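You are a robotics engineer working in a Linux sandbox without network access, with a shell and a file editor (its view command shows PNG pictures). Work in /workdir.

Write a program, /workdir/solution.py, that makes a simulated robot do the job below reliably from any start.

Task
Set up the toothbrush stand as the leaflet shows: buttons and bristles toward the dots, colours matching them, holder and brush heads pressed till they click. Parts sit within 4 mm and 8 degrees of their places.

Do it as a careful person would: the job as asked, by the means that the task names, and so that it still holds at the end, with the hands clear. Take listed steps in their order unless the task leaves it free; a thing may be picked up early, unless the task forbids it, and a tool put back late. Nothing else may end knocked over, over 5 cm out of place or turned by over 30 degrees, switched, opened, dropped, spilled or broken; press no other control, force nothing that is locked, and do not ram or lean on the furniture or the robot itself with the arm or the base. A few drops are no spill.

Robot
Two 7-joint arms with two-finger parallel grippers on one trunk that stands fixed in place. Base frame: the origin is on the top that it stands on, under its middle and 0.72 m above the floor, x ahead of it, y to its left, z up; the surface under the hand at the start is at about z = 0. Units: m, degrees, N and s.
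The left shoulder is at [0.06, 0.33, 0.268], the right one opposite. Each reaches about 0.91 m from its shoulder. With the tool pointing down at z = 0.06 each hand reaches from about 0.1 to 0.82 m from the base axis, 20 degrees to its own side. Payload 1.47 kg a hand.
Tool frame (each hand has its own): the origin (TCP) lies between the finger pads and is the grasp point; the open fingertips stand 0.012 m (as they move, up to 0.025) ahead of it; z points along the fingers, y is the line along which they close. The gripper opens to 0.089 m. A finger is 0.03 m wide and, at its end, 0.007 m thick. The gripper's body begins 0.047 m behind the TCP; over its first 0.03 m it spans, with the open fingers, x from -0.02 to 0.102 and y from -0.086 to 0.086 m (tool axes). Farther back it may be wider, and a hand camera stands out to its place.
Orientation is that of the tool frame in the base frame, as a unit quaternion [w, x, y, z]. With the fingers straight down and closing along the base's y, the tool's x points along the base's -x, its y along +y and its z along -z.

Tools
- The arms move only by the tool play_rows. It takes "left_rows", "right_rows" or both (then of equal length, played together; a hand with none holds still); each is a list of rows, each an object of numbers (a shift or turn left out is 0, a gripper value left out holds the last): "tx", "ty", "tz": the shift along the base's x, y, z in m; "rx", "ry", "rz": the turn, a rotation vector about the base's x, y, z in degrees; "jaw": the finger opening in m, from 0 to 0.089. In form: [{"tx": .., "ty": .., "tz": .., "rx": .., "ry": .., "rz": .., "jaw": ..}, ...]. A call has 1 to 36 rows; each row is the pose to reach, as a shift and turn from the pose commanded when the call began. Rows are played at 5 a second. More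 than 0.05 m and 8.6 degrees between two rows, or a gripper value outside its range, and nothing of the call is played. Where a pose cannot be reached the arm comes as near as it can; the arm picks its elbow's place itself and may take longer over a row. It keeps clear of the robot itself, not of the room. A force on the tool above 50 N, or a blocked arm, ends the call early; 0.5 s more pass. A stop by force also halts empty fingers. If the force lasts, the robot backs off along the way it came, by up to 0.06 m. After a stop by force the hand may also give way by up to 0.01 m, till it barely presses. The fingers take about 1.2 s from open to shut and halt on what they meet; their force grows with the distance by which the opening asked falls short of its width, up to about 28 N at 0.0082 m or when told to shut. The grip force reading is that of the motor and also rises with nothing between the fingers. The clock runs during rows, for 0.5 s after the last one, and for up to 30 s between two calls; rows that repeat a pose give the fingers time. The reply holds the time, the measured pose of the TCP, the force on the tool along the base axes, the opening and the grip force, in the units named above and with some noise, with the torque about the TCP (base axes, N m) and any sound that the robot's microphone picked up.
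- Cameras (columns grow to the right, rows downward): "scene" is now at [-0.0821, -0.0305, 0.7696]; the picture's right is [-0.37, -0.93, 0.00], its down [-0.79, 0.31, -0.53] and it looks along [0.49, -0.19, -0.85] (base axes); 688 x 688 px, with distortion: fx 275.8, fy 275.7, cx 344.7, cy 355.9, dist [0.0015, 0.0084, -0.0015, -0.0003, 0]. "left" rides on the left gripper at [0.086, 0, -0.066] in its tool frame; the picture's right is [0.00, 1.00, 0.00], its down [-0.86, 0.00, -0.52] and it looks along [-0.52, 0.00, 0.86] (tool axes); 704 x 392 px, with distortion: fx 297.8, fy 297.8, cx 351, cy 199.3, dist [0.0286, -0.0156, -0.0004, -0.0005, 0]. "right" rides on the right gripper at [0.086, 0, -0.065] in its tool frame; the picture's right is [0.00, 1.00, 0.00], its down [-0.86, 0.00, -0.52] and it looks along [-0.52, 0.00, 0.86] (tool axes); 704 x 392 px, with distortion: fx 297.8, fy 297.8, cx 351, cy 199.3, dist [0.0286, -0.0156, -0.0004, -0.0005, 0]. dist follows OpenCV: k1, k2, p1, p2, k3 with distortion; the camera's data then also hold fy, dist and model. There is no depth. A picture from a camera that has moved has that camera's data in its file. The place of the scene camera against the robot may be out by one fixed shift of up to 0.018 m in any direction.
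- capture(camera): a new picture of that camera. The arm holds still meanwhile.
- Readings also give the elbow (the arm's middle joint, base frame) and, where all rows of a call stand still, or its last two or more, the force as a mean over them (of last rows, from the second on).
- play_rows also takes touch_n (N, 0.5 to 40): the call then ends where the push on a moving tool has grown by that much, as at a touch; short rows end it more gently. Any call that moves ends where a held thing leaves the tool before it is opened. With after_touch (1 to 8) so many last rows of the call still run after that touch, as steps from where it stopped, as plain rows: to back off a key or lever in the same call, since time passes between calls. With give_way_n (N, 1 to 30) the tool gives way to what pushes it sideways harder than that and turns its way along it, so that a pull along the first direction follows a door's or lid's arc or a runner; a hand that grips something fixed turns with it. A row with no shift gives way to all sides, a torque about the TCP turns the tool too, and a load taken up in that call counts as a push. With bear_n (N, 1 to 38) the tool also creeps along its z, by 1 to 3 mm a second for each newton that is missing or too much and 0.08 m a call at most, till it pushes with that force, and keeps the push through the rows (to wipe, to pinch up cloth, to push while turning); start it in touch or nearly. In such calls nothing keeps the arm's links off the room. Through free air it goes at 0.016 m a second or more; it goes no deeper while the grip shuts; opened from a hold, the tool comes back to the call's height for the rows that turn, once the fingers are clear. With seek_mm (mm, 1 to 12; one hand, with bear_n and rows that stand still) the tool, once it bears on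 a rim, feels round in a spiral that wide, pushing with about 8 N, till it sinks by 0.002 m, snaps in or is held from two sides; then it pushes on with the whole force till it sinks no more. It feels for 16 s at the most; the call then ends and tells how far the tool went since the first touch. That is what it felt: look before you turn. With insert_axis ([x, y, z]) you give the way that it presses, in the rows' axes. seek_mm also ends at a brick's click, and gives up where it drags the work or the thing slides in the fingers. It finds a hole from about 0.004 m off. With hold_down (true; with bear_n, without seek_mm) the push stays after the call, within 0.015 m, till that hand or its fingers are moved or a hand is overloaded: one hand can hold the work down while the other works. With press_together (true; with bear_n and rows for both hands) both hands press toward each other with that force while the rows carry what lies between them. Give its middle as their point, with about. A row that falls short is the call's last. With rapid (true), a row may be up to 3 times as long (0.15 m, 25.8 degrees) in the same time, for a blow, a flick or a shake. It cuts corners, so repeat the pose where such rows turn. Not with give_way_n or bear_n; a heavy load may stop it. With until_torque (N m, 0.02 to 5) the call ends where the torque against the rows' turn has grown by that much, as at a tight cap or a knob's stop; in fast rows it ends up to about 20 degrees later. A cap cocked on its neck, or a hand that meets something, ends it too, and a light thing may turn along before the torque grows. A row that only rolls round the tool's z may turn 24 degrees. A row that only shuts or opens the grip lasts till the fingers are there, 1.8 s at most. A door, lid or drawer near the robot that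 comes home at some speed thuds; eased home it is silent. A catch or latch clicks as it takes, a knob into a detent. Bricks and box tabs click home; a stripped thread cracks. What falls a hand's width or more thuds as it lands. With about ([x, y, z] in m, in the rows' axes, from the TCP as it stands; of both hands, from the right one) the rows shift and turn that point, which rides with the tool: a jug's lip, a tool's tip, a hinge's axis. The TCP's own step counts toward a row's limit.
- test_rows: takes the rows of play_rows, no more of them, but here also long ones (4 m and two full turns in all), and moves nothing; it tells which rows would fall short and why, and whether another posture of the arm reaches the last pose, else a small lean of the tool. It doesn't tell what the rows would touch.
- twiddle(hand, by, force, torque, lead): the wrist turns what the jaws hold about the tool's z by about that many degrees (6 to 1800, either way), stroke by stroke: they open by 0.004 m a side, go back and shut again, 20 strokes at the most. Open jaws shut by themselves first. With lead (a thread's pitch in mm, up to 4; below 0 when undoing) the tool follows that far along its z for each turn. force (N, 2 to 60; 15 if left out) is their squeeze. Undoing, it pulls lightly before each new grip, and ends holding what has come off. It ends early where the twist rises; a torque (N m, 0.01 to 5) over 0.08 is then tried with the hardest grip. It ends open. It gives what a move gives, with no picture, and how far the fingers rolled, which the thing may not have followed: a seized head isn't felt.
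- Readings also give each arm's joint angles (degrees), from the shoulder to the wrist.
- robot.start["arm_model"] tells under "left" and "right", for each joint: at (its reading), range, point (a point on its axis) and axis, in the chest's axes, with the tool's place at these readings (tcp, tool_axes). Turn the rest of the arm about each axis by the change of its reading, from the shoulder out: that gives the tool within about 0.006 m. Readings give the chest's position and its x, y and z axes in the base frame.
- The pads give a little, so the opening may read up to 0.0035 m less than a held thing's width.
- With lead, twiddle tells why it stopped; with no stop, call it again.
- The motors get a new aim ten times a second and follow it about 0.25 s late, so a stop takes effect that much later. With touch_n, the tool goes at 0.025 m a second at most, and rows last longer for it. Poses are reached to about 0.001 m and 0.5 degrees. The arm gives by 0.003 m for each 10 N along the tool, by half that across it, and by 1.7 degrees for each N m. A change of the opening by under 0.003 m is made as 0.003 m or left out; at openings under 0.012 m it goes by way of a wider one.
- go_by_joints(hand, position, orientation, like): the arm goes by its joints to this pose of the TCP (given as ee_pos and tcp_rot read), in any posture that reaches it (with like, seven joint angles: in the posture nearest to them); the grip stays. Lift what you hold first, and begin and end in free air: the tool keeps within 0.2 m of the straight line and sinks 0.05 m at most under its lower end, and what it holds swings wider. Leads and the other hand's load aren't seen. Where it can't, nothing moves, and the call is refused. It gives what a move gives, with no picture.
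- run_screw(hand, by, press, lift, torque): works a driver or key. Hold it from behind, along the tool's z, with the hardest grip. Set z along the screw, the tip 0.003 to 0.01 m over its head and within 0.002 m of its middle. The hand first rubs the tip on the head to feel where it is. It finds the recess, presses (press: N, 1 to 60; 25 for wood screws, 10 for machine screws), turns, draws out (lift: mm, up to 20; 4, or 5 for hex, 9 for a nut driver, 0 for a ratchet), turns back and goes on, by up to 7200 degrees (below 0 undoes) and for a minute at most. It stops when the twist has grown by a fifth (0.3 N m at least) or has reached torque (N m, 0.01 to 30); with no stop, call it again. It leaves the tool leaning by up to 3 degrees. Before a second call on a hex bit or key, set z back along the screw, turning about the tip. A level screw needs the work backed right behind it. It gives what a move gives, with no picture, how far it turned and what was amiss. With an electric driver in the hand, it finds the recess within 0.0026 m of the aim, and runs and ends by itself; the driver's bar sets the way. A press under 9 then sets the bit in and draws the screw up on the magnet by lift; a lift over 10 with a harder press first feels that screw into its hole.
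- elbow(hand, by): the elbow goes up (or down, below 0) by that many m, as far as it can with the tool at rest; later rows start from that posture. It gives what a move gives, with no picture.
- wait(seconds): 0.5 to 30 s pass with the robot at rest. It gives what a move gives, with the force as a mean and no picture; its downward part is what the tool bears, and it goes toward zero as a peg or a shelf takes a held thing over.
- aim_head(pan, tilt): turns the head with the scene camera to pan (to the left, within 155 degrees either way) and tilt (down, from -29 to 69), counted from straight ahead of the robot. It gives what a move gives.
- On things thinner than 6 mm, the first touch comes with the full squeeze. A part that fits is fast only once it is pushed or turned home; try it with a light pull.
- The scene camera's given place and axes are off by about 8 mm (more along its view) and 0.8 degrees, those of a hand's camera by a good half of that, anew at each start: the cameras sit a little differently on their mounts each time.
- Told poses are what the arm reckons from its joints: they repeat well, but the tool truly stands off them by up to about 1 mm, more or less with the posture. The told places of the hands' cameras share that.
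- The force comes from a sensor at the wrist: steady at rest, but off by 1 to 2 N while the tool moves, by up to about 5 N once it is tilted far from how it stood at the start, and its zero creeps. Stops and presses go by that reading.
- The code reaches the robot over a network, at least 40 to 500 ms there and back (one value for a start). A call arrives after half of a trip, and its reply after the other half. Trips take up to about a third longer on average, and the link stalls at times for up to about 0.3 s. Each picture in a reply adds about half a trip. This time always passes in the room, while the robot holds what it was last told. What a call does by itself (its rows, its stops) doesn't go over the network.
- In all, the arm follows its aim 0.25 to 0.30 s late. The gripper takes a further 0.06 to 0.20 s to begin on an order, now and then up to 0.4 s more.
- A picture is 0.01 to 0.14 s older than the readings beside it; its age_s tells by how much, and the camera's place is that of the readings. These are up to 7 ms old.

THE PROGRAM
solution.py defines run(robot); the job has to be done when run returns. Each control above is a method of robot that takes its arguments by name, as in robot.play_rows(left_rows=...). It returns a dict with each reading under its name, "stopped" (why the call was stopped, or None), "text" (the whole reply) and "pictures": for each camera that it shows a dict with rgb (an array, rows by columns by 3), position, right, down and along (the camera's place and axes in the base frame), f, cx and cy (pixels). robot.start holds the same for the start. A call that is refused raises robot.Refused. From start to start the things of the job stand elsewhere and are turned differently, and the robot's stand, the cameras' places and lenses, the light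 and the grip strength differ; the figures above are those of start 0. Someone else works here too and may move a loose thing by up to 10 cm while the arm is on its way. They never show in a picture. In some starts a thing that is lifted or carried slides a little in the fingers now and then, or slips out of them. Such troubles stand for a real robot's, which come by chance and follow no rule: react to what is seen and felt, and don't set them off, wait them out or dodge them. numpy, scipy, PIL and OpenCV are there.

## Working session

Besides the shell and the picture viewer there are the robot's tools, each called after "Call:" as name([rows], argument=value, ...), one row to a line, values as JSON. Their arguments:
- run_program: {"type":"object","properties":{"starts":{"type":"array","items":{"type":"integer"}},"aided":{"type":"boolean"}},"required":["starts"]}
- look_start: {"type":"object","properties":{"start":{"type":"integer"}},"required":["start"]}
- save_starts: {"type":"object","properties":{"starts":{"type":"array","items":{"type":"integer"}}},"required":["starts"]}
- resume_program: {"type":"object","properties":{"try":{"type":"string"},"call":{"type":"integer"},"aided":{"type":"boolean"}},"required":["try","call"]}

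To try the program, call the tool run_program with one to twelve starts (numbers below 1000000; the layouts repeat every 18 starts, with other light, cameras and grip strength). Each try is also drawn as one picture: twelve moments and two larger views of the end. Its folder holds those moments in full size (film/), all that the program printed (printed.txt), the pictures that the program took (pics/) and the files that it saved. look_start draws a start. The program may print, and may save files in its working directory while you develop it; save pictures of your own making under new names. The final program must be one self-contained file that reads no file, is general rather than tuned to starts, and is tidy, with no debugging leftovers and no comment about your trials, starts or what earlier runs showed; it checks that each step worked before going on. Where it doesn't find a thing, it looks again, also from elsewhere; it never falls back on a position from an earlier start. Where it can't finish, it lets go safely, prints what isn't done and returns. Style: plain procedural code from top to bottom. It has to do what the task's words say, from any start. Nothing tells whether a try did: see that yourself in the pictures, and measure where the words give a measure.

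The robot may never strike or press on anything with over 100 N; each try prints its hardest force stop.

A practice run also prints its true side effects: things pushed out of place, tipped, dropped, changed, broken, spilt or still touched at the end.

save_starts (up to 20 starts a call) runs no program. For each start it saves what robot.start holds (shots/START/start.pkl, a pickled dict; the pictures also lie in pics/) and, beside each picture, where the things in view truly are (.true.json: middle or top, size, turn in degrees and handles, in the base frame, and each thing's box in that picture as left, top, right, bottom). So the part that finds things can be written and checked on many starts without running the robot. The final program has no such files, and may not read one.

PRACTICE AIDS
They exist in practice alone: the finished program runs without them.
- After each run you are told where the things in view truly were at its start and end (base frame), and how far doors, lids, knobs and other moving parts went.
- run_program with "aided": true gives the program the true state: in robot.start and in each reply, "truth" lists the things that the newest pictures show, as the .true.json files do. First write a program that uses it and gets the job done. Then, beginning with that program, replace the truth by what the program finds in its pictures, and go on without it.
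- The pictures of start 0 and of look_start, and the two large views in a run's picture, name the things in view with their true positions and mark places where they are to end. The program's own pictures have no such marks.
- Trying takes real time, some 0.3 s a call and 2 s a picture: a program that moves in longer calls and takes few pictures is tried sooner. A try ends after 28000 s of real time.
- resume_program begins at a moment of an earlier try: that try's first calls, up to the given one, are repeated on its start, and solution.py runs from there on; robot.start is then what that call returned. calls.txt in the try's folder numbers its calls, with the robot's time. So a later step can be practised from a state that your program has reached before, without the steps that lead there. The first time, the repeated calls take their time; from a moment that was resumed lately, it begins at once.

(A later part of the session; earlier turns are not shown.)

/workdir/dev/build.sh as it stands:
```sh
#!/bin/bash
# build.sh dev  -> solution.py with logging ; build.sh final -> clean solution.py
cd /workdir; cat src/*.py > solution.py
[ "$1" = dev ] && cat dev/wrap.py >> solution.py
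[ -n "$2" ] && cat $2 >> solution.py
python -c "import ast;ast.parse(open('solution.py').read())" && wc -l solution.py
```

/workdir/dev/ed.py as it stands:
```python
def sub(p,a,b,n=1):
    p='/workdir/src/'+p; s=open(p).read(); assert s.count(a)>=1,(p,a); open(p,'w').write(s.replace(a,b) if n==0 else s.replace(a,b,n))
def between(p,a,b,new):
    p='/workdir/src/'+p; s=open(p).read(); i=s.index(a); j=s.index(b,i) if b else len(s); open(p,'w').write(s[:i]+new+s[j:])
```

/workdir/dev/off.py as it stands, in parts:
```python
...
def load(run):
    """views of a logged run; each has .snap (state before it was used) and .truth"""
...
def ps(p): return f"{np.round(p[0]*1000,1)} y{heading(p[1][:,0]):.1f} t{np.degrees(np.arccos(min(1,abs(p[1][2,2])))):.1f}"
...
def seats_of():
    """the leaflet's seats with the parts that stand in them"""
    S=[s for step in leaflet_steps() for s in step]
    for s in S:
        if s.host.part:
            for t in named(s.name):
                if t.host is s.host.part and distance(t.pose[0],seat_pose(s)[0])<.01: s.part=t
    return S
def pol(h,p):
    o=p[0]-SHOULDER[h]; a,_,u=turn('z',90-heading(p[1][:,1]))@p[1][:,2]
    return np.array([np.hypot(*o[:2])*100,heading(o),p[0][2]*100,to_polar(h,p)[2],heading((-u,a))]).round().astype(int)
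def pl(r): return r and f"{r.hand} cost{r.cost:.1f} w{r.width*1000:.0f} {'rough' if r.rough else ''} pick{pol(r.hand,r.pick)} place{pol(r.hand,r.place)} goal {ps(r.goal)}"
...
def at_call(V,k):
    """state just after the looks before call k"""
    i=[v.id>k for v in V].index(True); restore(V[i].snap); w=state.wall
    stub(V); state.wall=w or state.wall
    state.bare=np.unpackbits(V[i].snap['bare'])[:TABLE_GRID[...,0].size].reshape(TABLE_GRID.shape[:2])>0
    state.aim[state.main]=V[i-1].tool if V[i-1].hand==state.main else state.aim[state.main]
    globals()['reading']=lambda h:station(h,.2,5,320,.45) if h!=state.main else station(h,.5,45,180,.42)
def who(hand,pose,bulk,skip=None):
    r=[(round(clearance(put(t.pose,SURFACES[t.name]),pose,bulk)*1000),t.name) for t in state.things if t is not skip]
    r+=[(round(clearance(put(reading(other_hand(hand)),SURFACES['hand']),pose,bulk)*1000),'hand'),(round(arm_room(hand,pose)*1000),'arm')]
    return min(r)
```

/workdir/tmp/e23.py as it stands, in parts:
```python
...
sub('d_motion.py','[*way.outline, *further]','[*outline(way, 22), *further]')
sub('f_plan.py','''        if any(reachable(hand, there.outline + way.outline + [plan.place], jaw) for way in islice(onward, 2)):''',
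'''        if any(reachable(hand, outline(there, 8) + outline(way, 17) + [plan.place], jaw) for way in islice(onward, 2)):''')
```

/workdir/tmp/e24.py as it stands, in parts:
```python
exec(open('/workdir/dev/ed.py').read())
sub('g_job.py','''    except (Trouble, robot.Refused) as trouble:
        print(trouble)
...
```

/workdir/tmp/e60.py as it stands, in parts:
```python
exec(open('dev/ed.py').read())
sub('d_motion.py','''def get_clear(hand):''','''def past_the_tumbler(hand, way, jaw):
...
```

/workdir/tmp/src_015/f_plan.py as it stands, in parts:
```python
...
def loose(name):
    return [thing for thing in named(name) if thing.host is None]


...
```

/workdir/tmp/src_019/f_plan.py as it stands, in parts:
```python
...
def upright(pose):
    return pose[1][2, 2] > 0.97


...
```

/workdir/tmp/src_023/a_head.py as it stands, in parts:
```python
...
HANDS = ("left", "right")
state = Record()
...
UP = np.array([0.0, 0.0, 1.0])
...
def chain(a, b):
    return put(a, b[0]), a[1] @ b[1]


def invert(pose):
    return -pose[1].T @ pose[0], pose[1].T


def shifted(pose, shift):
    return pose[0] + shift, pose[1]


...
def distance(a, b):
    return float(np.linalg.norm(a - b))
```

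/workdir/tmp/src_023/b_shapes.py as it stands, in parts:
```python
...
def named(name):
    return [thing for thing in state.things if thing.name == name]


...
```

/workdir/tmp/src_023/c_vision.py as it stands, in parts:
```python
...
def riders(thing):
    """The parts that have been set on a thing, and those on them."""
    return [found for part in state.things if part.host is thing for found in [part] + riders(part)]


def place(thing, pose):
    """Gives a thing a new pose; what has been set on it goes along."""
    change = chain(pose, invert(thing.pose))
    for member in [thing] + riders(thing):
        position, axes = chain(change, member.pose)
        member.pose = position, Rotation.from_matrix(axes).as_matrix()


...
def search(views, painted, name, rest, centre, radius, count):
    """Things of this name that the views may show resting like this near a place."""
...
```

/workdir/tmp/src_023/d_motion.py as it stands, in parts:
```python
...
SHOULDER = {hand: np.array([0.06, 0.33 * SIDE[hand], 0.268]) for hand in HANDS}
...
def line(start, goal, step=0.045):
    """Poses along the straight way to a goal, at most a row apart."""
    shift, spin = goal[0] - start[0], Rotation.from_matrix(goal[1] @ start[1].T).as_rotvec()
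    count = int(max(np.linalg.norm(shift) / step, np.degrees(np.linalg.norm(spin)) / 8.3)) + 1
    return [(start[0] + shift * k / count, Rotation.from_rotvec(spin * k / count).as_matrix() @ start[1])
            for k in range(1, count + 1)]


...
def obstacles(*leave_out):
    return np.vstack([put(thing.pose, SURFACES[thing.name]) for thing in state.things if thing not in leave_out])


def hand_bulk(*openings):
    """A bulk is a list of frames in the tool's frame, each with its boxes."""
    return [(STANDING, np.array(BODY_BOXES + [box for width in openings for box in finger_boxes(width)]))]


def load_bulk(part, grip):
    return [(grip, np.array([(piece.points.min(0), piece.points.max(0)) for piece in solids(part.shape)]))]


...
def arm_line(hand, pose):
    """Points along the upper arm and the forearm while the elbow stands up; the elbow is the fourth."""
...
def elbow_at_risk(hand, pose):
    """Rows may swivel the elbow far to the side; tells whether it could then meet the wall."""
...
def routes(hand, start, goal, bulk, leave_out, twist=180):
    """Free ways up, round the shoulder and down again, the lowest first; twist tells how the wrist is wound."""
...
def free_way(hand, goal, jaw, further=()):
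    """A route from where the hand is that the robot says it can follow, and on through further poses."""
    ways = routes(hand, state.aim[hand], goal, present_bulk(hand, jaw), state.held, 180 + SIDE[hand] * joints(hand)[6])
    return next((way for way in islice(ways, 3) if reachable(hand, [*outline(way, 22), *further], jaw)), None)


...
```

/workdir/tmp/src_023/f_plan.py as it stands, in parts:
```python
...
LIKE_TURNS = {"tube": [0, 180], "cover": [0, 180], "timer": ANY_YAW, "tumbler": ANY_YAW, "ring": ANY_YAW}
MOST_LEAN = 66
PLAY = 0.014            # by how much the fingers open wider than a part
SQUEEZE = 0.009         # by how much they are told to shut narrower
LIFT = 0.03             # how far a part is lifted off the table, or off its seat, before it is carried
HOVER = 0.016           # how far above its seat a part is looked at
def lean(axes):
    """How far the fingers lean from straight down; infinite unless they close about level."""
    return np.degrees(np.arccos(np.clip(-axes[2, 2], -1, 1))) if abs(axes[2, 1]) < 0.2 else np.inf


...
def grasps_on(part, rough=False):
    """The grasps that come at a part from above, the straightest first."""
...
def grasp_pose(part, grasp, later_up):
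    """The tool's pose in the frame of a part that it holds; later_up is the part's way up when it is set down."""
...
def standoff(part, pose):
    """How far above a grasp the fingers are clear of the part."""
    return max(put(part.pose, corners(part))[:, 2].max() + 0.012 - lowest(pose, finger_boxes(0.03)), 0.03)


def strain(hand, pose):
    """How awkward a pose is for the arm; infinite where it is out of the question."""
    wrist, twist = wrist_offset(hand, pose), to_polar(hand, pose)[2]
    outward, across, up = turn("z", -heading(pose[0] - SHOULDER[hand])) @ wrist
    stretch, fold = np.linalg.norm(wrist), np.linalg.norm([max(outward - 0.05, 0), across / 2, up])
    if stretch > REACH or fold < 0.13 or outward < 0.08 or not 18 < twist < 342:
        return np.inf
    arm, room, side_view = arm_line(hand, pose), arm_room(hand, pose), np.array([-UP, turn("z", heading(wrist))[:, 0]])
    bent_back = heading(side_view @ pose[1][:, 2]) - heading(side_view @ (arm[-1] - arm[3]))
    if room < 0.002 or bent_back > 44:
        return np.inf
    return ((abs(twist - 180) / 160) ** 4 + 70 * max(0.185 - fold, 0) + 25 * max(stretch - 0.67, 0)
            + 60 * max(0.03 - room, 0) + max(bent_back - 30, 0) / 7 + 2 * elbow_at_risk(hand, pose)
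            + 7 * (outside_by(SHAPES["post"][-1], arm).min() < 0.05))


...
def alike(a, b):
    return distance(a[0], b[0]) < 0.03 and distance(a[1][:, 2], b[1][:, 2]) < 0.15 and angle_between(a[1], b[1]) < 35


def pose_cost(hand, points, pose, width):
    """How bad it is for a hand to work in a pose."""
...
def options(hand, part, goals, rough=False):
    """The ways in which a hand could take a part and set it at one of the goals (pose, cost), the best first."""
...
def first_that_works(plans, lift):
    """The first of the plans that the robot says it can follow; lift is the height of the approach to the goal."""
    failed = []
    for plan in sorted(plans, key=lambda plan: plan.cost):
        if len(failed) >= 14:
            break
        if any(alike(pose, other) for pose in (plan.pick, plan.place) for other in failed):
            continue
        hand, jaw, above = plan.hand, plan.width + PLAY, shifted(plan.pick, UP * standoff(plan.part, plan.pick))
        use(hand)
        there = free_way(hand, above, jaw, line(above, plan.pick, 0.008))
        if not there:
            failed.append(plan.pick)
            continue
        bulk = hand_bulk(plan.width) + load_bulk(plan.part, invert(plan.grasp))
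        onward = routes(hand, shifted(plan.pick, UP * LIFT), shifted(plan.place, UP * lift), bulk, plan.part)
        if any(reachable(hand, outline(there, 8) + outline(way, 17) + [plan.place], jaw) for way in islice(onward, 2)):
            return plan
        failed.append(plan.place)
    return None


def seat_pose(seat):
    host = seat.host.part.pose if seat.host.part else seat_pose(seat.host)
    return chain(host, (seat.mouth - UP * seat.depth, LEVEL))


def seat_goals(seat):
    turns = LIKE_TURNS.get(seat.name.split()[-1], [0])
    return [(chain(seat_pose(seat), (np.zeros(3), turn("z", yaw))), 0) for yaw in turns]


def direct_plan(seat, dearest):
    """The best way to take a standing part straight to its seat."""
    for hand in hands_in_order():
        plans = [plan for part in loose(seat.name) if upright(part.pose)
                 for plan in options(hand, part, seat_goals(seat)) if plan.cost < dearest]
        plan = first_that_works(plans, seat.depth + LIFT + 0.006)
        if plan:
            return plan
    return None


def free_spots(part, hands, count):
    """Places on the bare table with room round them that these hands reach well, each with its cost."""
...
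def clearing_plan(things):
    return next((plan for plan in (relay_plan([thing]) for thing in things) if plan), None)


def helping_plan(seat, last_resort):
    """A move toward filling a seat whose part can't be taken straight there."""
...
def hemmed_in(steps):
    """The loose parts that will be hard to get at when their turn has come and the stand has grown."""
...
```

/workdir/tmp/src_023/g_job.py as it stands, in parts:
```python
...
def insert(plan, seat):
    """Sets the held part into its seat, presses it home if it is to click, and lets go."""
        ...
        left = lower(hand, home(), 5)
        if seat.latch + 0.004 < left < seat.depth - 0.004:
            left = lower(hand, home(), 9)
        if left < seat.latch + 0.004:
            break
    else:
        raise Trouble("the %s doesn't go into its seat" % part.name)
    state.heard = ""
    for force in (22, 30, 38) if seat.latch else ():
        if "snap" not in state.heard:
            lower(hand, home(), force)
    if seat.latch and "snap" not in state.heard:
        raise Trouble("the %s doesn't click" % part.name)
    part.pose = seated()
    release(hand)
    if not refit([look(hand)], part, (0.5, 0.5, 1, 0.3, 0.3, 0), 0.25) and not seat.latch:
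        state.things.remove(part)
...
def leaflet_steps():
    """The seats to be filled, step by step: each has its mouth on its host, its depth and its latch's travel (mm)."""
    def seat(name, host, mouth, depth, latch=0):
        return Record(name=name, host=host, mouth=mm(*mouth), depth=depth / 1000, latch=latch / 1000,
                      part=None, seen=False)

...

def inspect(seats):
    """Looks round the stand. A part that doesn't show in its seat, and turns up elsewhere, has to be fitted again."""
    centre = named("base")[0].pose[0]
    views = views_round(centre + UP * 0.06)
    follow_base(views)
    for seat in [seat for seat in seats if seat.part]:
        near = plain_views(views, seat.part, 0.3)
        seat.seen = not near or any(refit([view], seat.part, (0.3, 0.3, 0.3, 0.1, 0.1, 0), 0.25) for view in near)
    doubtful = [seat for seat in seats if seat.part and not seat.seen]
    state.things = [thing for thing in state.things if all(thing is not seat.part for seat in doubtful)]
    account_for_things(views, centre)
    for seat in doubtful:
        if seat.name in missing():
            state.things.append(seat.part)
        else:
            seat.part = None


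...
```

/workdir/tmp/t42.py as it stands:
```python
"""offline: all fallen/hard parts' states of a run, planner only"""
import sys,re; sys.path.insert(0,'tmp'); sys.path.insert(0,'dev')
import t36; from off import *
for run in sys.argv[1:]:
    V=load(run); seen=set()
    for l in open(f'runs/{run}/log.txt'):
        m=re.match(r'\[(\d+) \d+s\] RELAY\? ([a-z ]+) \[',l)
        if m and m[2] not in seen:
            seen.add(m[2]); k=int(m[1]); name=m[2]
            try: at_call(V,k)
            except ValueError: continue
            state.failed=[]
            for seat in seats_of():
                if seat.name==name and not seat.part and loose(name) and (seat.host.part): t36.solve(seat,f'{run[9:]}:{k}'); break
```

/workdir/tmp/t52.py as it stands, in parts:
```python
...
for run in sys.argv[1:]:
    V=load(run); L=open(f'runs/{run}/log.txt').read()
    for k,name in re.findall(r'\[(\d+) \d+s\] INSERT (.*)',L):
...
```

```bash
cd /workdir; cat > tmp/e1.py <<'E'
exec(open('dev/ed.py').read())
sub('f_plan.py','''    if room < 0.002 or bent_back > 44:
        return np.inf
''','''    at_risk = elbow_at_risk(hand, pose)
    if room < 0.002 or bent_back > 44 or at_risk and distance(arm[-1], SHOULDER[hand]) < TIGHT_FOLD:
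        return np.inf
''')
sub('f_plan.py','+ 2 * elbow_at_risk(hand, pose)','+ 2 * at_risk')
sub('f_plan.py','''MOST_LEAN = 66
''','''MOST_LEAN = 66
PRESS_LEAN = 31         # the lean beyond which a part slides in the fingers when it is pressed home
TIGHT_FOLD = 0.175      # with the forearm's end this near the shoulder, even a short move may fling the elbow aside
''')
between('f_plan.py','''        plans = [plan for part in loose(seat.name) if upright(part.pose)''','''        if plan:
            return plan
    return None


def free_spots''','''        plans = [plan for part in loose(seat.name) if upright(part.pose) for plan in options(hand, part, seat_goals(seat))]
        for plan in plans:
            plan.cost += 7 * (seat.latch > 0 and lean(plan.place[1]) > PRESS_LEAN)
        plan = first_that_works([plan for plan in plans if plan.cost < dearest], seat.depth + LIFT + 0.006)
''')
sub('g_job.py','for force in (22, 30, 38)','for force in (22, 28, 34)')
sub('g_job.py','''    for seat in [seat for seat in seats if seat.part]:
        near''','''    for seat in [seat for seat in seats if seat.part and not locked(seat)]:
        near''')
sub('g_job.py','''def inspect(seats):''','''def locked(seat):
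    """A ring can't leave its handle once a head has been pressed on over it."""
    return seat.part.kind == "ring" and any(thing.kind == "head" for thing in riders(seat.host.part))


def inspect(seats):''')
E
python tmp/e1.py; diff -r tmp/src_023 src; grep -n "def riders" -A6 src/*.py
```

```text
diff -r tmp/src_023/f_plan.py src/f_plan.py
28a29,30
> PRESS_LEAN = 31         # the lean beyond which a part slides in the fingers when it is pressed home
> TIGHT_FOLD = 0.175      # with the forearm's end this near the shoulder, even a short move may fling the elbow aside
99c101,102
<     if room < 0.002 or bent_back > 44:
---
>     at_risk = elbow_at_risk(hand, pose)
>     if room < 0.002 or bent_back > 44 or at_risk and distance(arm[-1], SHOULDER[hand]) < TIGHT_FOLD:
102c105
<             + 60 * max(0.03 - room, 0) + max(bent_back - 30, 0) / 7 + 2 * elbow_at_risk(hand, pose)
---
>             + 60 * max(0.03 - room, 0) + max(bent_back - 30, 0) / 7 + 2 * at_risk
203,205c206,209
<         plans = [plan for part in loose(seat.name) if upright(part.pose)
<                  for plan in options(hand, part, seat_goals(seat)) if plan.cost < dearest]
<         plan = first_that_works(plans, seat.depth + LIFT + 0.006)
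---
>         plans = [plan for part in loose(seat.name) if upright(part.pose) for plan in options(hand, part, seat_goals(seat))]
>         for plan in plans:
>             plan.cost += 7 * (seat.latch > 0 and lean(plan.place[1]) > PRESS_LEAN)
>         plan = first_that_works([plan for plan in plans if plan.cost < dearest], seat.depth + LIFT + 0.006)
diff -r tmp/src_023/g_job.py src/g_job.py
158c158
<     for force in (22, 30, 38) if seat.latch else ():
---
>     for force in (22, 28, 34) if seat.latch else ():
258a259,263
> def locked(seat):
>     """A ring can't leave its handle once a head has been pressed on over it."""
>     return seat.part.kind == "ring" and any(thing.kind == "head" for thing in riders(seat.host.part))
> 
> 
264c269
<     for seat in [seat for seat in seats if seat.part]:
---
>     for seat in [seat for seat in seats if seat.part and not locked(seat)]:
src/c_vision.py:220:def riders(thing):
src/c_vision.py-221-    """The parts that have been set on a thing, and those on them."""
src/c_vision.py-222-    return [found for part in state.things if part.host is thing for found in [part] + riders(part)]
src/c_vision.py-223-
src/c_vision.py-224-
src/c_vision.py-225-def place(thing, pose):
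src/c_vision.py-226-    """Gives a thing a new pose; what has been set on it goes along."""
```

```bash
cd /workdir; cat > tmp/t57.py <<'E'
"""offline: whole job by the planner alone from the state after the survey"""
import sys,re; sys.path.insert(0,'tmp'); sys.path.insert(0,'dev')
from off import *
import time
for run in sys.argv[1:]:
    t0=time.time(); V=load(run)
    k=int(re.search(r'\[(\d+) \d+s\] mount',open(f'runs/{run}/log.txt').read())[1]); at_call(V,k); state.failed=[]
    steps=leaflet_steps(); out=[]
    for step in steps:
        moved=[]
        for _ in range(5):
            r=clearing_plan([p for p in hemmed_in(steps) if p not in moved])
            if r is None: break
            out.append(f'room:{r.part.name} {r.hand[0]} {r.cost:.0f} {pol(r.hand,r.pick)}'); r.part.pose=r.goal; moved.append(r.part)
        for seat in step:
            moves=0
            for _ in range(6):
                r=direct_plan(seat,7 if moves==0 else np.inf)
                if r:
                    span=distance(arm_line(r.hand,r.pick)[-1],SHOULDER[r.hand])
                    if r.cost>4 or r.hand!=state.main or span<.18: out.append(f'{seat.name} {r.hand[0]} {r.cost:.0f} {pol(r.hand,r.pick)}>{pol(r.hand,r.place)[4]} sp{span:.2f}{"!" if elbow_at_risk(r.hand,r.pick) else ""}')
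                    r.part.pose=seat_pose(seat); seat.part=r.part; r.part.host=seat.host.part; r.part.seat=seat; break
                moves+=1; r=helping_plan(seat,moves>1)
                if r: out.append(f'relay:{r.part.name} {r.hand[0]} {r.cost:.0f} {pol(r.hand,r.pick)}'); r.part.pose=r.goal; r.part.host=None
                elif moves>1: break
            if not seat.part: out.append('BAD '+seat.name)
    print(run,'L',int(run.split('start')[1])%18,f'{time.time()-t0:.0f}s',re.sub(r'\s+',' ',' | '.join(out)).replace('[ ','['),flush=True)
E
(timeout 560 python tmp/t57.py 021_start57 021_start75 022_start93 022_start62 021_start51 022_start69 021_start66 022_start84 022_start67 022_start68 021_start54 021_start59 > tmp/o1.txt 2>&1 &
timeout 560 python tmp/t57.py 021_start56 021_start64 021_start55 021_start58 021_start61 021_start63 022_start60 022_start65 022_start70 022_start71 > tmp/o2.txt 2>&1; wait); cat tmp/o1.txt tmp/o2.txt
```

```text
021_start57 L 3 37s room:red cover r 5 [20 -18 4 199 24] | timer l 3 [48 -109 8 98 -30]>-30 sp0.37 | handle r 5 [16 50 11 215 36]>36 sp0.20
021_start75 L 3 37s room:red cover r 5 [20 -18 4 199 24] | timer l 3 [48 -108 8 107 -30]>-30 sp0.35 | handle r 5 [16 50 11 215 36]>36 sp0.20
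022_start93 L 3 45s room:red cover r 5 [20 -19 4 199 24] | timer l 3 [48 -108 8 99 -30]>-30 sp0.37 | handle r 0 [23 47 11 181 0]>0 sp0.18 | handle r 5 [16 50 11 215 36]>36 sp0.20
022_start62 L 8 103s relay:holder r 8 [46 -14 5 137 -36] | blue ring r 3 [13 45 3 163 30]>30 sp0.18 | purple ring r 2 [19 122 3 335 -12]>-12 sp0.16 | blue cover r 7 [12 138 4 330 -24]>-24 sp0.13 | yellow cover r 1 [24 90 3 48 0]>0 sp0.16 | purple cover r 1 [19 50 3 163 12]>12 sp0.17
021_start51 L 15 162s holder r 1 [28 -24 5 166 -12]>-12 sp0.16 | red ring r 3 [12 50 3 184 24]>24 sp0.16 | relay:yellow cover r 2 [26 86 3 46 0] | BAD purple ring | blue cover r 5 [16 26 4 220 30]>30 sp0.17
022_start69 L 15 121s holder r 1 [29 -24 5 166 -12]>-12 sp0.16 | red ring r 3 [12 50 3 178 24]>24 sp0.16 | relay:yellow cover r 2 [26 86 3 49 0] | blue cover r 5 [16 26 4 220 30]>30 sp0.17
021_start66 L 12 39s room:blue cover r 6 [9 45 4 176 36] | yellow cover r 0 [25 55 3 169 0]>0 sp0.18
021_start56 L 2 28s relay:timer l 2 [26 -69 8 143 0] | holder l 4 [21 -79 5 325 -12]>-12 sp0.18 | tumbler l 0 [22 -42 8 192 0]>0 sp0.16
021_start64 L 10 30s relay:handle l 1 [30 -44 11 166 0] | holder l 1 [22 -52 5 106 0]>0 sp0.15 | tumbler l 0 [23 21 8 190 0]>0 sp0.16 | blue cover l 5 [46 -11 4 310 -24]>-24 sp0.44
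021_start55 L 1 29s holder l 3 [13 -49 5 185 24]>24 sp0.17
021_start58 L 4 26s holder l 3 [16 -83 5 183 12]>12 sp0.14 | timer l 3 [12 -53 8 178 24]>24 sp0.17
021_start61 L 7 31s room:tube l 9 [11 -72 8 170 48] | handle l 1 [20 -57 11 122 0]>0 sp0.15 | yellow ring l 3 [15 -9 3 204 24]>24 sp0.16
021_start63 L 9 28s holder l 4 [17 8 5 167 12]>12 sp0.15 | tumbler l 1 [21 -61 8 168 0]>0 sp0.15
022_start60 L 6 28s holder l 3 [19 -75 5 327 -12]>-12 sp0.16 | timer l 1 [22 8 8 179 0]>0 sp0.15 | tube l 4 [13 -24 11 140 12]>12 sp0.14
022_start65 L 11 26s holder l 3 [19 -70 5 222 24]>24 sp0.18 | timer l 3 [13 -32 8 174 24]>24 sp0.17 | tumbler l 0 [24 -19 8 169 0]>0 sp0.17
022_start70 L 16 31s holder l 6 [13 -72 5 187 12]>12 sp0.11 | timer l 3 [12 -35 8 193 24]>24 sp0.16 | handle l 0 [23 -40 11 140 0]>0 sp0.18
022_start71 L 17 30s holder l 4 [15 -17 5 211 30]>30 sp0.18 | handle l 2 [22 -85 11 279 0]>0 sp0.17 | yellow ring l 0 [23 9 3 238 0]>0 sp0.16 | red cover l 0 [23 21 3 157 0]>0 sp0.16
```

```bash
cd /workdir; (timeout 560 python tmp/t57.py 022_start84 022_start67 022_start68 021_start54 021_start59 > tmp/o1.txt 2>&1 &
grep -n -E "purple ring|yellow cover|HEMMED|WALL" runs/021_start51/log.txt | grep -v "fit " | cut -c1-200 | head -30; wait); cat tmp/o1.txt
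```

```text
38:[47 67s] WALL 45 [289, 755]
104:[102 143s]   have yellow cover [ 76.4 -72.    0. ] y42.6 t0.0
107:[102 143s]   have purple ring [  -6.9 -159.9   -0. ] y-1.8 t0.0
645:[505 840s] PLAN purple ring 1306 right w18 cost3.2 pick[ 18 112   3 341 -12] place[ 37  -2  15 251 -12]
646:[505 840s] TAKE purple ring [  -7.5 -159.4    0. ] y-1.9 t0.0
661:[519 872s]   GRIP purple ring d[0.3 0.1 0.2] r[ 0. -0. -0.] s0.67
662:[519 872s] INSERT purple ring
671:[528 889s]   GRIP purple ring d[ 0.1  0.  -0. ] r[ 0. -0. -0.] s0.76
685:[534 901s] SET purple ring [ 87.5 -27.7 122.9] y-164.9 t0.1
1056:[783 1336s] PLAN yellow cover 6 right w16 cost1.2 pick[26 86  3 47  0] place[ 32   4  21 223   0]
1057:[783 1336s] TAKE yellow cover [ 76.  -71.9   0. ] y43.0 t0.0
1070:[795 1355s]   GRIP yellow cover d[ 0.1 -0.  -0.1] r[ 0.  0. -0.] s1.00
1071:[795 1355s] INSERT yellow cover
1081:[805 1370s]   GRIP yellow cover d[0.1 0.1 0.1] r[ 0. -0.  0.] s0.55
1095:[811 1382s] SET yellow cover [ 28.6 -31.3 176.1] y-180.0 t0.5
022_start84 L 12 36s room:blue cover r 6 [9 45 4 176 36] | yellow cover r 0 [25 55 3 170 0]>0 sp0.18
022_start67 L 13 45s room:red cover r 3 [36 53 3 105 0] | tumbler r 1 [22 -9 8 203 0]>0 sp0.15 | blue ring r 5 [17 24 3 39 -12]>-12 sp0.13 | red ring r 2 [18 86 3 179 12]>12 sp0.16 | relay:blue cover r 5 [53 70 4 243 12] | purple cover r 3 [15 62 4 200 24]>24 sp0.18
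022_start68 L 14 27s holder r 1 [24 -25 5 137 0]>0 sp0.16 | blue ring r 0 [23 78 3 173 0]>0 sp0.16 | red ring r 1 [21 58 3 219 12]>12 sp0.18 | red cover r 5 [22 3 3 36 0]>0 sp0.14 | yellow cover r 2 [24 100 3 33 0]>0 sp0.16
021_start54 L 0 32s relay:handle r 0 [56 -11 11 151 0] | red ring r 1 [18 85 3 178 12]>12 sp0.16 | yellow ring r 1 [21 57 3 219 12]>12 sp0.17 | relay:blue cover r 5 [52 56 4 263 12]
021_start59 L 5 40s room:blue cover r 7 [10 69 3 182 30] | room:yellow cover r 3 [27 -11 3 96 0] | purple ring r 5 [16 14 3 214 12]>12 sp0.13 | red cover r 1 [22 84 3 128 0]>0 sp0.15
```

```bash
cd /workdir; cat > tmp/t58.py <<'E'
import sys,re; sys.path.insert(0,'tmp'); sys.path.insert(0,'dev')
from off import *
run='021_start51'; V=load(run)
for k in (102,504):
    at_call(V,k); state.failed=[]
    p=named('purple ring')[0]; print(k,ps(p.pose),state.wall)
    for h in HANDS:
        R=[]
        for g in grasps_on(p):
            q=chain(p.pose,grasp_pose(p,g,UP)); c=pose_cost(h,obstacles(p),q,g.width)
            if c<np.inf: R.append((round(c,1),tuple(pol(h,q).tolist())))
        print(h,len(R),sorted(R)[:6])
    S=seats_of(); s=[x for x in S if x.name=='purple ring'][0]
    if s.host.part: print(pl(direct_plan(s,7)))
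E
python tmp/t58.py; sed -n 636,660p runs/021_start51/log.txt | cut -c1-220; grep -n -E "purple ring|yellow cover|HEMMED|WALL" runs/022_start69/log.txt | grep -v "fit " | cut -c1-200 | head -12
```

```text
102 [  -6.9 -159.9   -0. ] y-1.8 t0.0 (array([ 0.7087,  0.7055, -0.    ]), 0.5644179829430394)
left 135 [(np.float64(0.6), (50, -98, 3, 121, -12)), (np.float64(0.6), (50, -98, 3, 137, -12)), (np.float64(0.7), (49, -98, 3, 90, -12)), (np.float64(0.7), (49, -98, 3, 256, 12)), (np.float64(0.7), (49, -98, 3, 270, 12)), (np.float64(0.7), (50, -98, 3, 106, -12))]
right 92 [(np.float64(1.2), (18, 111, 3, 214, 24)), (np.float64(1.4), (18, 111, 3, 204, 24)), (np.float64(1.5), (18, 112, 3, 211, 30)), (np.float64(1.5), (18, 112, 3, 220, 30)), (np.float64(1.7), (18, 111, 3, 209, 12)), (np.float64(1.7), (18, 111, 3, 224, 24))]
504 [  -7.5 -159.4    0. ] y-1.9 t0.0 (array([ 0.7087,  0.7055, -0.    ]), 0.5644179829430394)
left 133 [(np.float64(0.6), (50, -98, 3, 121, -12)), (np.float64(0.6), (50, -98, 3, 137, -12)), (np.float64(0.7), (49, -98, 3, 91, -12)), (np.float64(0.7), (49, -98, 3, 256, 12)), (np.float64(0.7), (49, -98, 3, 271, 12)), (np.float64(0.7), (50, -98, 3, 106, -12))]
right 90 [(np.float64(1.2), (18, 111, 3, 214, 24)), (np.float64(1.4), (18, 111, 3, 204, 24)), (np.float64(1.5), (18, 112, 3, 211, 30)), (np.float64(1.5), (18, 112, 3, 220, 30)), (np.float64(1.6), (18, 111, 3, 209, 12)), (np.float64(1.6), (18, 111, 3, 224, 24))]
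right cost3.2 w18  pick[ 18 112   3 341 -12] place[ 37  -2  15 251 -12] goal [ 426.6 -347.3  122.7] y151.7 t0.0
[499 831s]   r n5 {'touch_n': 4} [ 384.3 -307.5  175.9] F [0.1, 0.5, 0.5] jaw 17.9/20.5   
[499 831s]   lined d[-0.3  0.1  0.3] r[-0.  -0.1 -0.1]
[500 836s]   r n24 {'touch_n': 5} [ 384.8 -307.5  149.2] F [0.1, 0.3, 1.2] jaw 17.9/20.2  stopped in row 22 (right hand): touch;  
[500 836s]   LOWER 5N left 0.0 side [0.4 0.2] 
[501 838s]   r n2  [ 384.7 -307.5  149.2] F [-0.2, 0.3, 1.0] jaw 32.0/0.1   
[502 840s]   r n6  [ 384.6 -307.6  179.1] F [-0.8, 0.6, 0.5] jaw 32.0/0.1 [ 11 -26  -7 150  -3  56  80]  
[503 840s]   look right
[503 840s]     fit yellow ring s0.95 d[ 0.1 -0.5 -0.3] r[-0. -0.  0.] at [ 384.9 -307.9  123.2] y-58.4 t0.1
[503 840s] SET yellow ring [ 29.9 -27.5 122.9] y-15.1 t0.2
[505 840s] PLAN purple ring 1306 right w18 cost3.2 pick[ 18 112   3 341 -12] place[ 37  -2  15 251 -12]
[505 840s] TAKE purple ring [  -7.5 -159.4    0. ] y-1.9 t0.0
[507 851s]   r n21  [ 211.4 -200.4  183.9] F [-0.4, 0.4, 0.1] jaw 32.0/0.0 [ 56 -61 -14 167 -12  74   4]  
[508 852s]   r n1 JOINTS [ 211.7 -199.4  184.5] F [-0.2, 0.5, 0.0] jaw 32.0/0.1 [ 43 -59  -2 167  -2  72  -6]  
[509 856s]   r n16  [ 103.1 -135.3  184.4] F [-0.2, 0.2, 0.3] jaw 32.0/0.1 [ 89 -61 -10 167 -10  73 -84]  
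[510 858s]   r n1 JOINTS [ 103.6 -134.7  184.6] F [-0.4, 0.3, 0.6] jaw 32.0/0.1 [ 80 -60  -2 167  -2  72 -91]  
[511 861s]   r n13  [   2.3 -138.8  184.5] F [0.0, 0.5, 0.0] jaw 32.0/0.0 [ 117  -60   -9  167   -8   73 -153]  
[512 862s]   r n1 JOINTS [   2.4 -138.8  184.5] F [-0.1, 0.9, 0.0] jaw 32.0/0.1 [ 117  -60   -9  167   -8   73 -153]  
[513 864s]   r n6  [  -7.5 -164.2   58.5] F [-0.4, 0.4, 0.5] jaw 32.0/0.2 [ 119  -34  -15  176   -6   48 -156]  
[514 864s]   look right
[514 864s]     fit purple ring s0.91 d[ 0.5 -0.6  0.1] r[-0.  0. -0.] at [  -6.9 -159.9    0. ] y-1.9 t0.0
[515 866s]   r n3  [  -6.8 -165.5   58.6] F [-0.3, 0.2, 0.8] jaw 32.0/0.1   
[516 868s]   r n9 {'touch_n': 5} [  -6.9 -165.4   28.7] F [-0.7, 0.3, 0.4] jaw 32.0/0.1   
[517 870s]   r n2  [  -6.9 -165.3   28.7] F [-0.7, 0.4, 0.5] jaw 18.4/25.4   
[518 872s]   r n8  [  -7.1 -165.4   58.7] F [-0.2, 0.8, 0.1] jaw 18.4/25.0 [ 119  -34  -15  176   -6   49 -156]  
[519 872s]   look right
37:[45 59s] WALL 45 [289, 754]
103:[100 127s]   have yellow cover [ 76.4 -71.5  -0. ] y44.9 t0.0
106:[100 127s]   have purple ring [  -6.9 -159.2   -0. ] y-15.0 t0.0
694:[541 846s] PLAN purple ring 1273 right w18 cost3.4 pick[ 18 111   3  35 -24] place[ 37  -3  15 109 -24]
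695:[541 846s] TAKE purple ring [  -6.8 -159.6    0. ] y-15.0 t0.0
712:[557 876s]   GRIP purple ring d[0.2 0.1 0.1] r[0. 0. 0.] s0.79
713:[557 876s] INSERT purple ring
723:[567 889s]   GRIP purple ring d[ 0.1  0.  -0. ] r[-0.  0. -0.] s0.79
737:[573 900s] SET purple ring [ 87.  -27.2 122.8] y-14.9 t0.1
1140:[847 1330s] PLAN yellow cover 6 right w16 cost1.1 pick[26 86  3 48  0] place[ 32   3  21 223   0]
1141:[847 1330s] TAKE yellow cover [ 76.5 -72.    0. ] y44.2 t0.0
1154:[859 1348s]   GRIP yellow cover d[ 0.2 -0.  -0.1] r[-0.  0. -0.] s0.93
```

```bash
cd /workdir; cat > tmp/t59.py <<'E'
import sys,re; sys.path.insert(0,'tmp'); sys.path.insert(0,'dev')
import off; from off import *
run='021_start51'; V=load(run); at_call(V,102); state.failed=[]
steps=leaflet_steps()
for seat in sum(steps,[]):
    if seat.name=='purple ring': break
    r=direct_plan(seat,np.inf); r.part.pose=seat_pose(seat); seat.part=r.part; r.part.host=seat.host.part; r.part.seat=seat
print('aim',pol('right',state.aim['right']),pol('left',state.aim['left']))
p=named('purple ring')[0]
plans=options('right',p,seat_goals(seat)); print(len(plans)); failed=[]
for plan in plans:
    if any(alike(pose, other) for pose in (plan.pick, plan.place) for other in failed): continue
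    hand, jaw, above = plan.hand, plan.width + PLAY, shifted(plan.pick, UP * standoff(plan.part, plan.pick))
    there = free_way(hand, above, jaw, line(above, plan.pick, 0.008))
    bulk = hand_bulk(plan.width) + load_bulk(plan.part, invert(plan.grasp))
    on=list(islice(routes(hand, shifted(plan.pick, UP * LIFT), shifted(plan.place, UP * (seat.depth + LIFT + 0.006)), bulk, plan.part),2))
    print(pl(plan),bool(there),len(on),who(hand,above,hand_bulk(.05,jaw)))
    failed.append(plan.pick if not there else plan.place)
    if len(failed)>20: break
E
python tmp/t59.py
```

```text
aim [ 26  21  23 328 -15] [ 35   0  40 180   0]
1435
right cost2.3 w18  pick[ 18 111   3 209  12] place[ 36  -3  15 211  12] goal [ 426.1 -347.5  123. ] y-118.2 t0.0 True 0 (21, 'post')
right cost2.4 w18  pick[ 18 111   3 209  12] place[ 36  -3  15 171  12] goal [ 426.1 -347.5  123. ] y-163.2 t0.0 True 0 (21, 'post')
right cost2.4 w18  pick[ 18 111   3 214  24] place[ 37  -3  15 207  24] goal [ 426.1 -347.5  123. ] y-133.2 t0.0 True 0 (24, 'purple ring')
right cost2.4 w18  pick[ 18 111   3 209  12] place[ 37  -4  15 253  12] goal [ 426.1 -347.5  123. ] y-73.2 t0.0 True 0 (21, 'post')
right cost2.5 w18  pick[ 18 111   3 214  24] place[ 37  -3  15 232  24] goal [ 426.1 -347.5  123. ] y-103.2 t0.0 True 0 (24, 'purple ring')
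right cost2.5 w18  pick[ 18 111   3 214  24] place[ 37  -3  15 184  24] goal [ 426.1 -347.5  123. ] y-163.2 t0.0 True 0 (24, 'purple ring')
right cost2.5 w18  pick[ 18 111   3 209  12] place[ 36  -2  15 130  12] goal [ 426.1 -347.5  123. ] y151.8 t0.0 True 0 (21, 'post')
right cost2.6 w18  pick[ 18 111   3 214  24] place[ 37  -3  15 160  24] goal [ 426.1 -347.5  123. ] y166.8 t0.0 True 0 (24, 'purple ring')
right cost2.6 w18  pick[ 18 111   3 214  24] place[ 37  -3  15 259  24] goal [ 426.1 -347.5  123. ] y-73.2 t0.0 True 0 (24, 'purple ring')
right cost2.6 w18  pick[ 18 111   3 214  24] place[ 37  -3  15 136  24] goal [ 426.1 -347.5  123. ] y136.8 t0.0 True 0 (24, 'purple ring')
right cost2.7 w18  pick[ 18 111   3 209  12] place[37 -2 15 87 12] goal [ 426.1 -347.5  123. ] y106.8 t0.0 True 0 (21, 'post')
right cost2.7 w18  pick[ 18 111   3 214  24] place[ 37  -2  15 109  24] goal [ 426.1 -347.5  123. ] y106.8 t0.0 True 0 (24, 'purple ring')
right cost2.8 w18  pick[ 18 111   3 209  12] place[ 37  -3  15 298  12] goal [ 426.1 -347.5  123. ] y-28.2 t0.0 True 0 (21, 'post')
right cost2.9 w18  pick[ 18 111   3 214  24] place[37 -3 15 80 24] goal [ 426.1 -347.5  123. ] y76.8 t0.0 True 0 (24, 'purple ring')
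right cost3.0 w18  pick[ 18 112   3 220  30] place[ 37  -3  15 217  30] goal [ 426.1 -347.5  123. ] y-133.2 t0.0 True 0 (24, 'purple ring')
right cost3.0 w18  pick[ 18 112   3 211  30] place[ 37  -3  15 195  30] goal [ 426.1 -347.5  123. ] y-148.2 t0.0 True 0 (24, 'purple ring')
right cost3.1 w18  pick[ 18 112   3 220  30] place[ 37  -3  15 242  30] goal [ 426.1 -347.5  123. ] y-103.2 t0.0 True 0 (24, 'purple ring')
right cost3.1 w18  pick[ 18 112   3 211  30] place[ 37  -3  15 172  30] goal [ 426.1 -347.5  123. ] y-178.2 t0.0 True 0 (24, 'purple ring')
right cost3.2 w18  pick[ 18 112   3 211  30] place[ 37  -3  15 150  30] goal [ 426.1 -347.5  123. ] y151.8 t0.0 True 0 (24, 'purple ring')
right cost3.3 w18  pick[ 18 112   3 211  30] place[ 37  -3  15 126  30] goal [ 426.1 -347.5  123. ] y121.8 t0.0 True 0 (24, 'purple ring')
right cost3.3 w18  pick[ 18 112   3 341 -12] place[ 37  -2  15 252 -12] goal [ 426.1 -347.5  123. ] y151.8 t0.0 True 2 (14, 'post')
```

```bash
cd /workdir; cat > tmp/e2.py <<'E'
exec(open('dev/ed.py').read())
sub('f_plan.py','''    failed = []
    for plan in sorted(plans, key=lambda plan: plan.cost):
        if len(failed) >= 14:
            break
        if any(alike(pose, other) for pose in (plan.pick, plan.place) for other in failed):
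            continue
''','''    failed, tried = [], []
    for plan in sorted(plans, key=lambda plan: plan.cost):
        if len(tried) == 22:
            break
        bad_pick = len(tried) > 10 and sum(alike(plan.pick, other) for other in tried) > 2
        if bad_pick or any(alike(pose, other) for pose in (plan.pick, plan.place) for other in failed):
            continue
        tried.append(plan.pick)
''')
E
python tmp/e2.py; ls runs | grep -E "^0(19|2[012])" | tr '\n' ' '; (timeout 560 python tmp/t57.py 021_start51 022_start69 020_start33 022_start62 020_start44 > tmp/o1.txt 2>&1 &
timeout 560 python tmp/t42.py 022_start93 022_start74 022_start69 022_start84 022_start82 022_start60 022_start62 022_start65 022_start67 022_start68 022_start71 > tmp/o2.txt 2>&1; wait); cat tmp/o1.txt; cut -c1-220 tmp/o2.txt
```

```text
019_start18 019_start19 019_start20 019_start21 019_start22 019_start25 019_start27 019_start29 019_start30 019_start31 019_start32 019_start35 020_start24 020_start28 020_start33 020_start34 020_start37 020_start38 020_start40 020_start41 020_start43 020_start44 020_start48 020_start49 021_start51 021_start54 021_start55 021_start56 021_start57 021_start58 021_start59 021_start61 021_start63 021_start64 021_start66 021_start75 022_start60 022_start62 022_start65 022_start67 022_start68 022_start69 022_start70 022_start71 022_start74 022_start82 022_start84 022_start93 021_start51 L 15 43s holder r 1 [28 -24 5 166 -12]>-12 sp0.16 | red ring r 3 [12 50 3 184 24]>24 sp0.16 | purple ring r 3 [18 112 3 341 -12]>-12 sp0.15 | blue cover r 5 [16 26 4 220 30]>30 sp0.17
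022_start69 L 15 42s holder r 1 [29 -24 5 166 -12]>-12 sp0.16 | red ring r 3 [12 50 3 178 24]>24 sp0.16 | purple ring r 3 [18 110 3 31 -12]>-12 sp0.15 | blue cover r 5 [16 26 4 220 30]>30 sp0.17
020_start33 L 15 39s holder r 1 [29 -24 5 166 -12]>-12 sp0.16 | red ring r 3 [13 50 3 195 30]>30 sp0.18 | purple ring r 3 [18 112 3 340 -12]>-12 sp0.15 | blue cover r 5 [16 25 4 220 30]>30 sp0.17
022_start62 L 8 47s relay:holder r 8 [46 -14 5 137 -36] | blue ring r 3 [13 45 3 163 30]>30 sp0.18 | purple ring r 2 [19 122 3 335 -12]>-12 sp0.16 | relay:blue cover r 8 [12 138 4 330 -24] | yellow cover r 1 [24 90 3 48 0]>0 sp0.16 | purple cover r 1 [19 50 3 163 12]>12 sp0.17
020_start44 L 8 51s relay:holder r 9 [46 -14 5 137 -36] | blue ring r 3 [13 46 3 183 24]>24 sp0.16 | purple ring r 2 [19 120 3 31 -12]>-12 sp0.16 | relay:blue cover r 8 [12 138 4 330 -24] | yellow cover r 1 [24 90 3 48 0]>0 sp0.16 | purple cover r 1 [19 50 3 164 12]>12 sp0.17
93:393 OK  tumbler r 5 w57 [40 39 223 27]>[47 48 265 -60]S | direct r 0 4s
93:984 OK  yellow cover r 4 w20 [62 -6 151  6]>[51  9 122  6]L | r 5 w20 [51 10 93 -60]>[50 11 136 30]S | direct r 0 13s
74:156 OK  holder direct l 4 1s
74:186 OK  handle direct l 0 1s
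74:775 OK  head l 6 w11 [40 11 237 32]>[51 39 321 -60]S | direct l 2 3s
69:384 OK  handle r 8 w29 [46 -6 48 30]>[47 -22 33 -60]S | direct r 0 3s
69:728 OK  blue cover direct r 5 1s
69:880 OK  yellow cover r 14 w20 [22 44 63 0]>[33 -30 180  0]L | r 8 w16 [33 -34 306 -60]>[40 -29 202 30]L | r 6 w16 [37 -32 45 30]>[43 -28 254 -60]S | direct r 0 52s
84:311 OK  timer r 6 w75 [32 14 184  0]>[51 -34 150  0]L | r 5 w23 [49 -37 267 -54]>[53 -35 252 36]S | direct r 0 17s
84:654 OK  tumbler r 7 w53 [18 13 198  9]>[46 -1 207 10]L | r 6 w56 [45 -2 39 27]>[46 -4 93 -60]S | direct r 2 12s
82:99 OK  handle direct l 0 1s
82:302 OK  timer direct l 4 1s
82:419 OK  tumbler direct l 0 0s
82:1069 OK  head l 7 w15 [33  9 284 16]>[35 34 204 16]L | l 6 w11 [34 33 46 32]>[43 41 43 -60]S | direct l 2 13s
60:770 OK  purple cover l 8 w20 [37 30 105 -60]>[44 31 158 30]L | l 6 w20 [41 33 317 30]>[50 41 287 -60]S | direct l 0 25s
62:102 OK  holder r 8 w46 [46 -14 137 -36]>[58 -46 58 -36]S | direct r 0 2s
62:109 OK  handle direct r 0 1s
62:1108 OK  blue cover direct r 7 3s
62:1219 OK  yellow cover r 5 w25 [31 55 212  0]>[48 64 210  0]L | r 6 w16 [48 66 284 30]>[53 62 90 -60]S | direct r 0 7s
65:690 OK  red cover l 6 w20 [24 -30 306 -60]>[32 -57 272 30]S | direct l 0 3s
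65:788 OK  yellow cover l 7 w20 [40 16 184 30]>[43 38 96 -60]S | direct l 0 1s
67:765 OK  blue cover r 5 w16 [53 70 243 12]>[48  2 177 12]S | direct r 0 9s
67:868 OK  yellow cover direct r 1 1s
68:679 OK  head r 7 w11 [35 63 297 32]>[36 -31 337 -60]S | direct r 2 4s
68:817 OK  red cover r 6 w20 [28 -21 157 30]>[34 -33 329 -60]S | direct r 0 4s
71:640 OK  head l 8 w11 [43 25 239 32]>[51 44 279 -60]S | direct l 2 3s
```

```bash
cd /workdir; bash dev/build.sh final; python -m pyflakes solution.py 2>/dev/null | head; python -c "import ast;ast.parse(open('solution.py').read())"; wc -l solution.py; awk 'length>132' solution.py | head; rm -rf tmp/src_025; cp -r src tmp/src_025; cp solution.py tmp/final_025.py
```

```text
1922 solution.py
1922 solution.py
```

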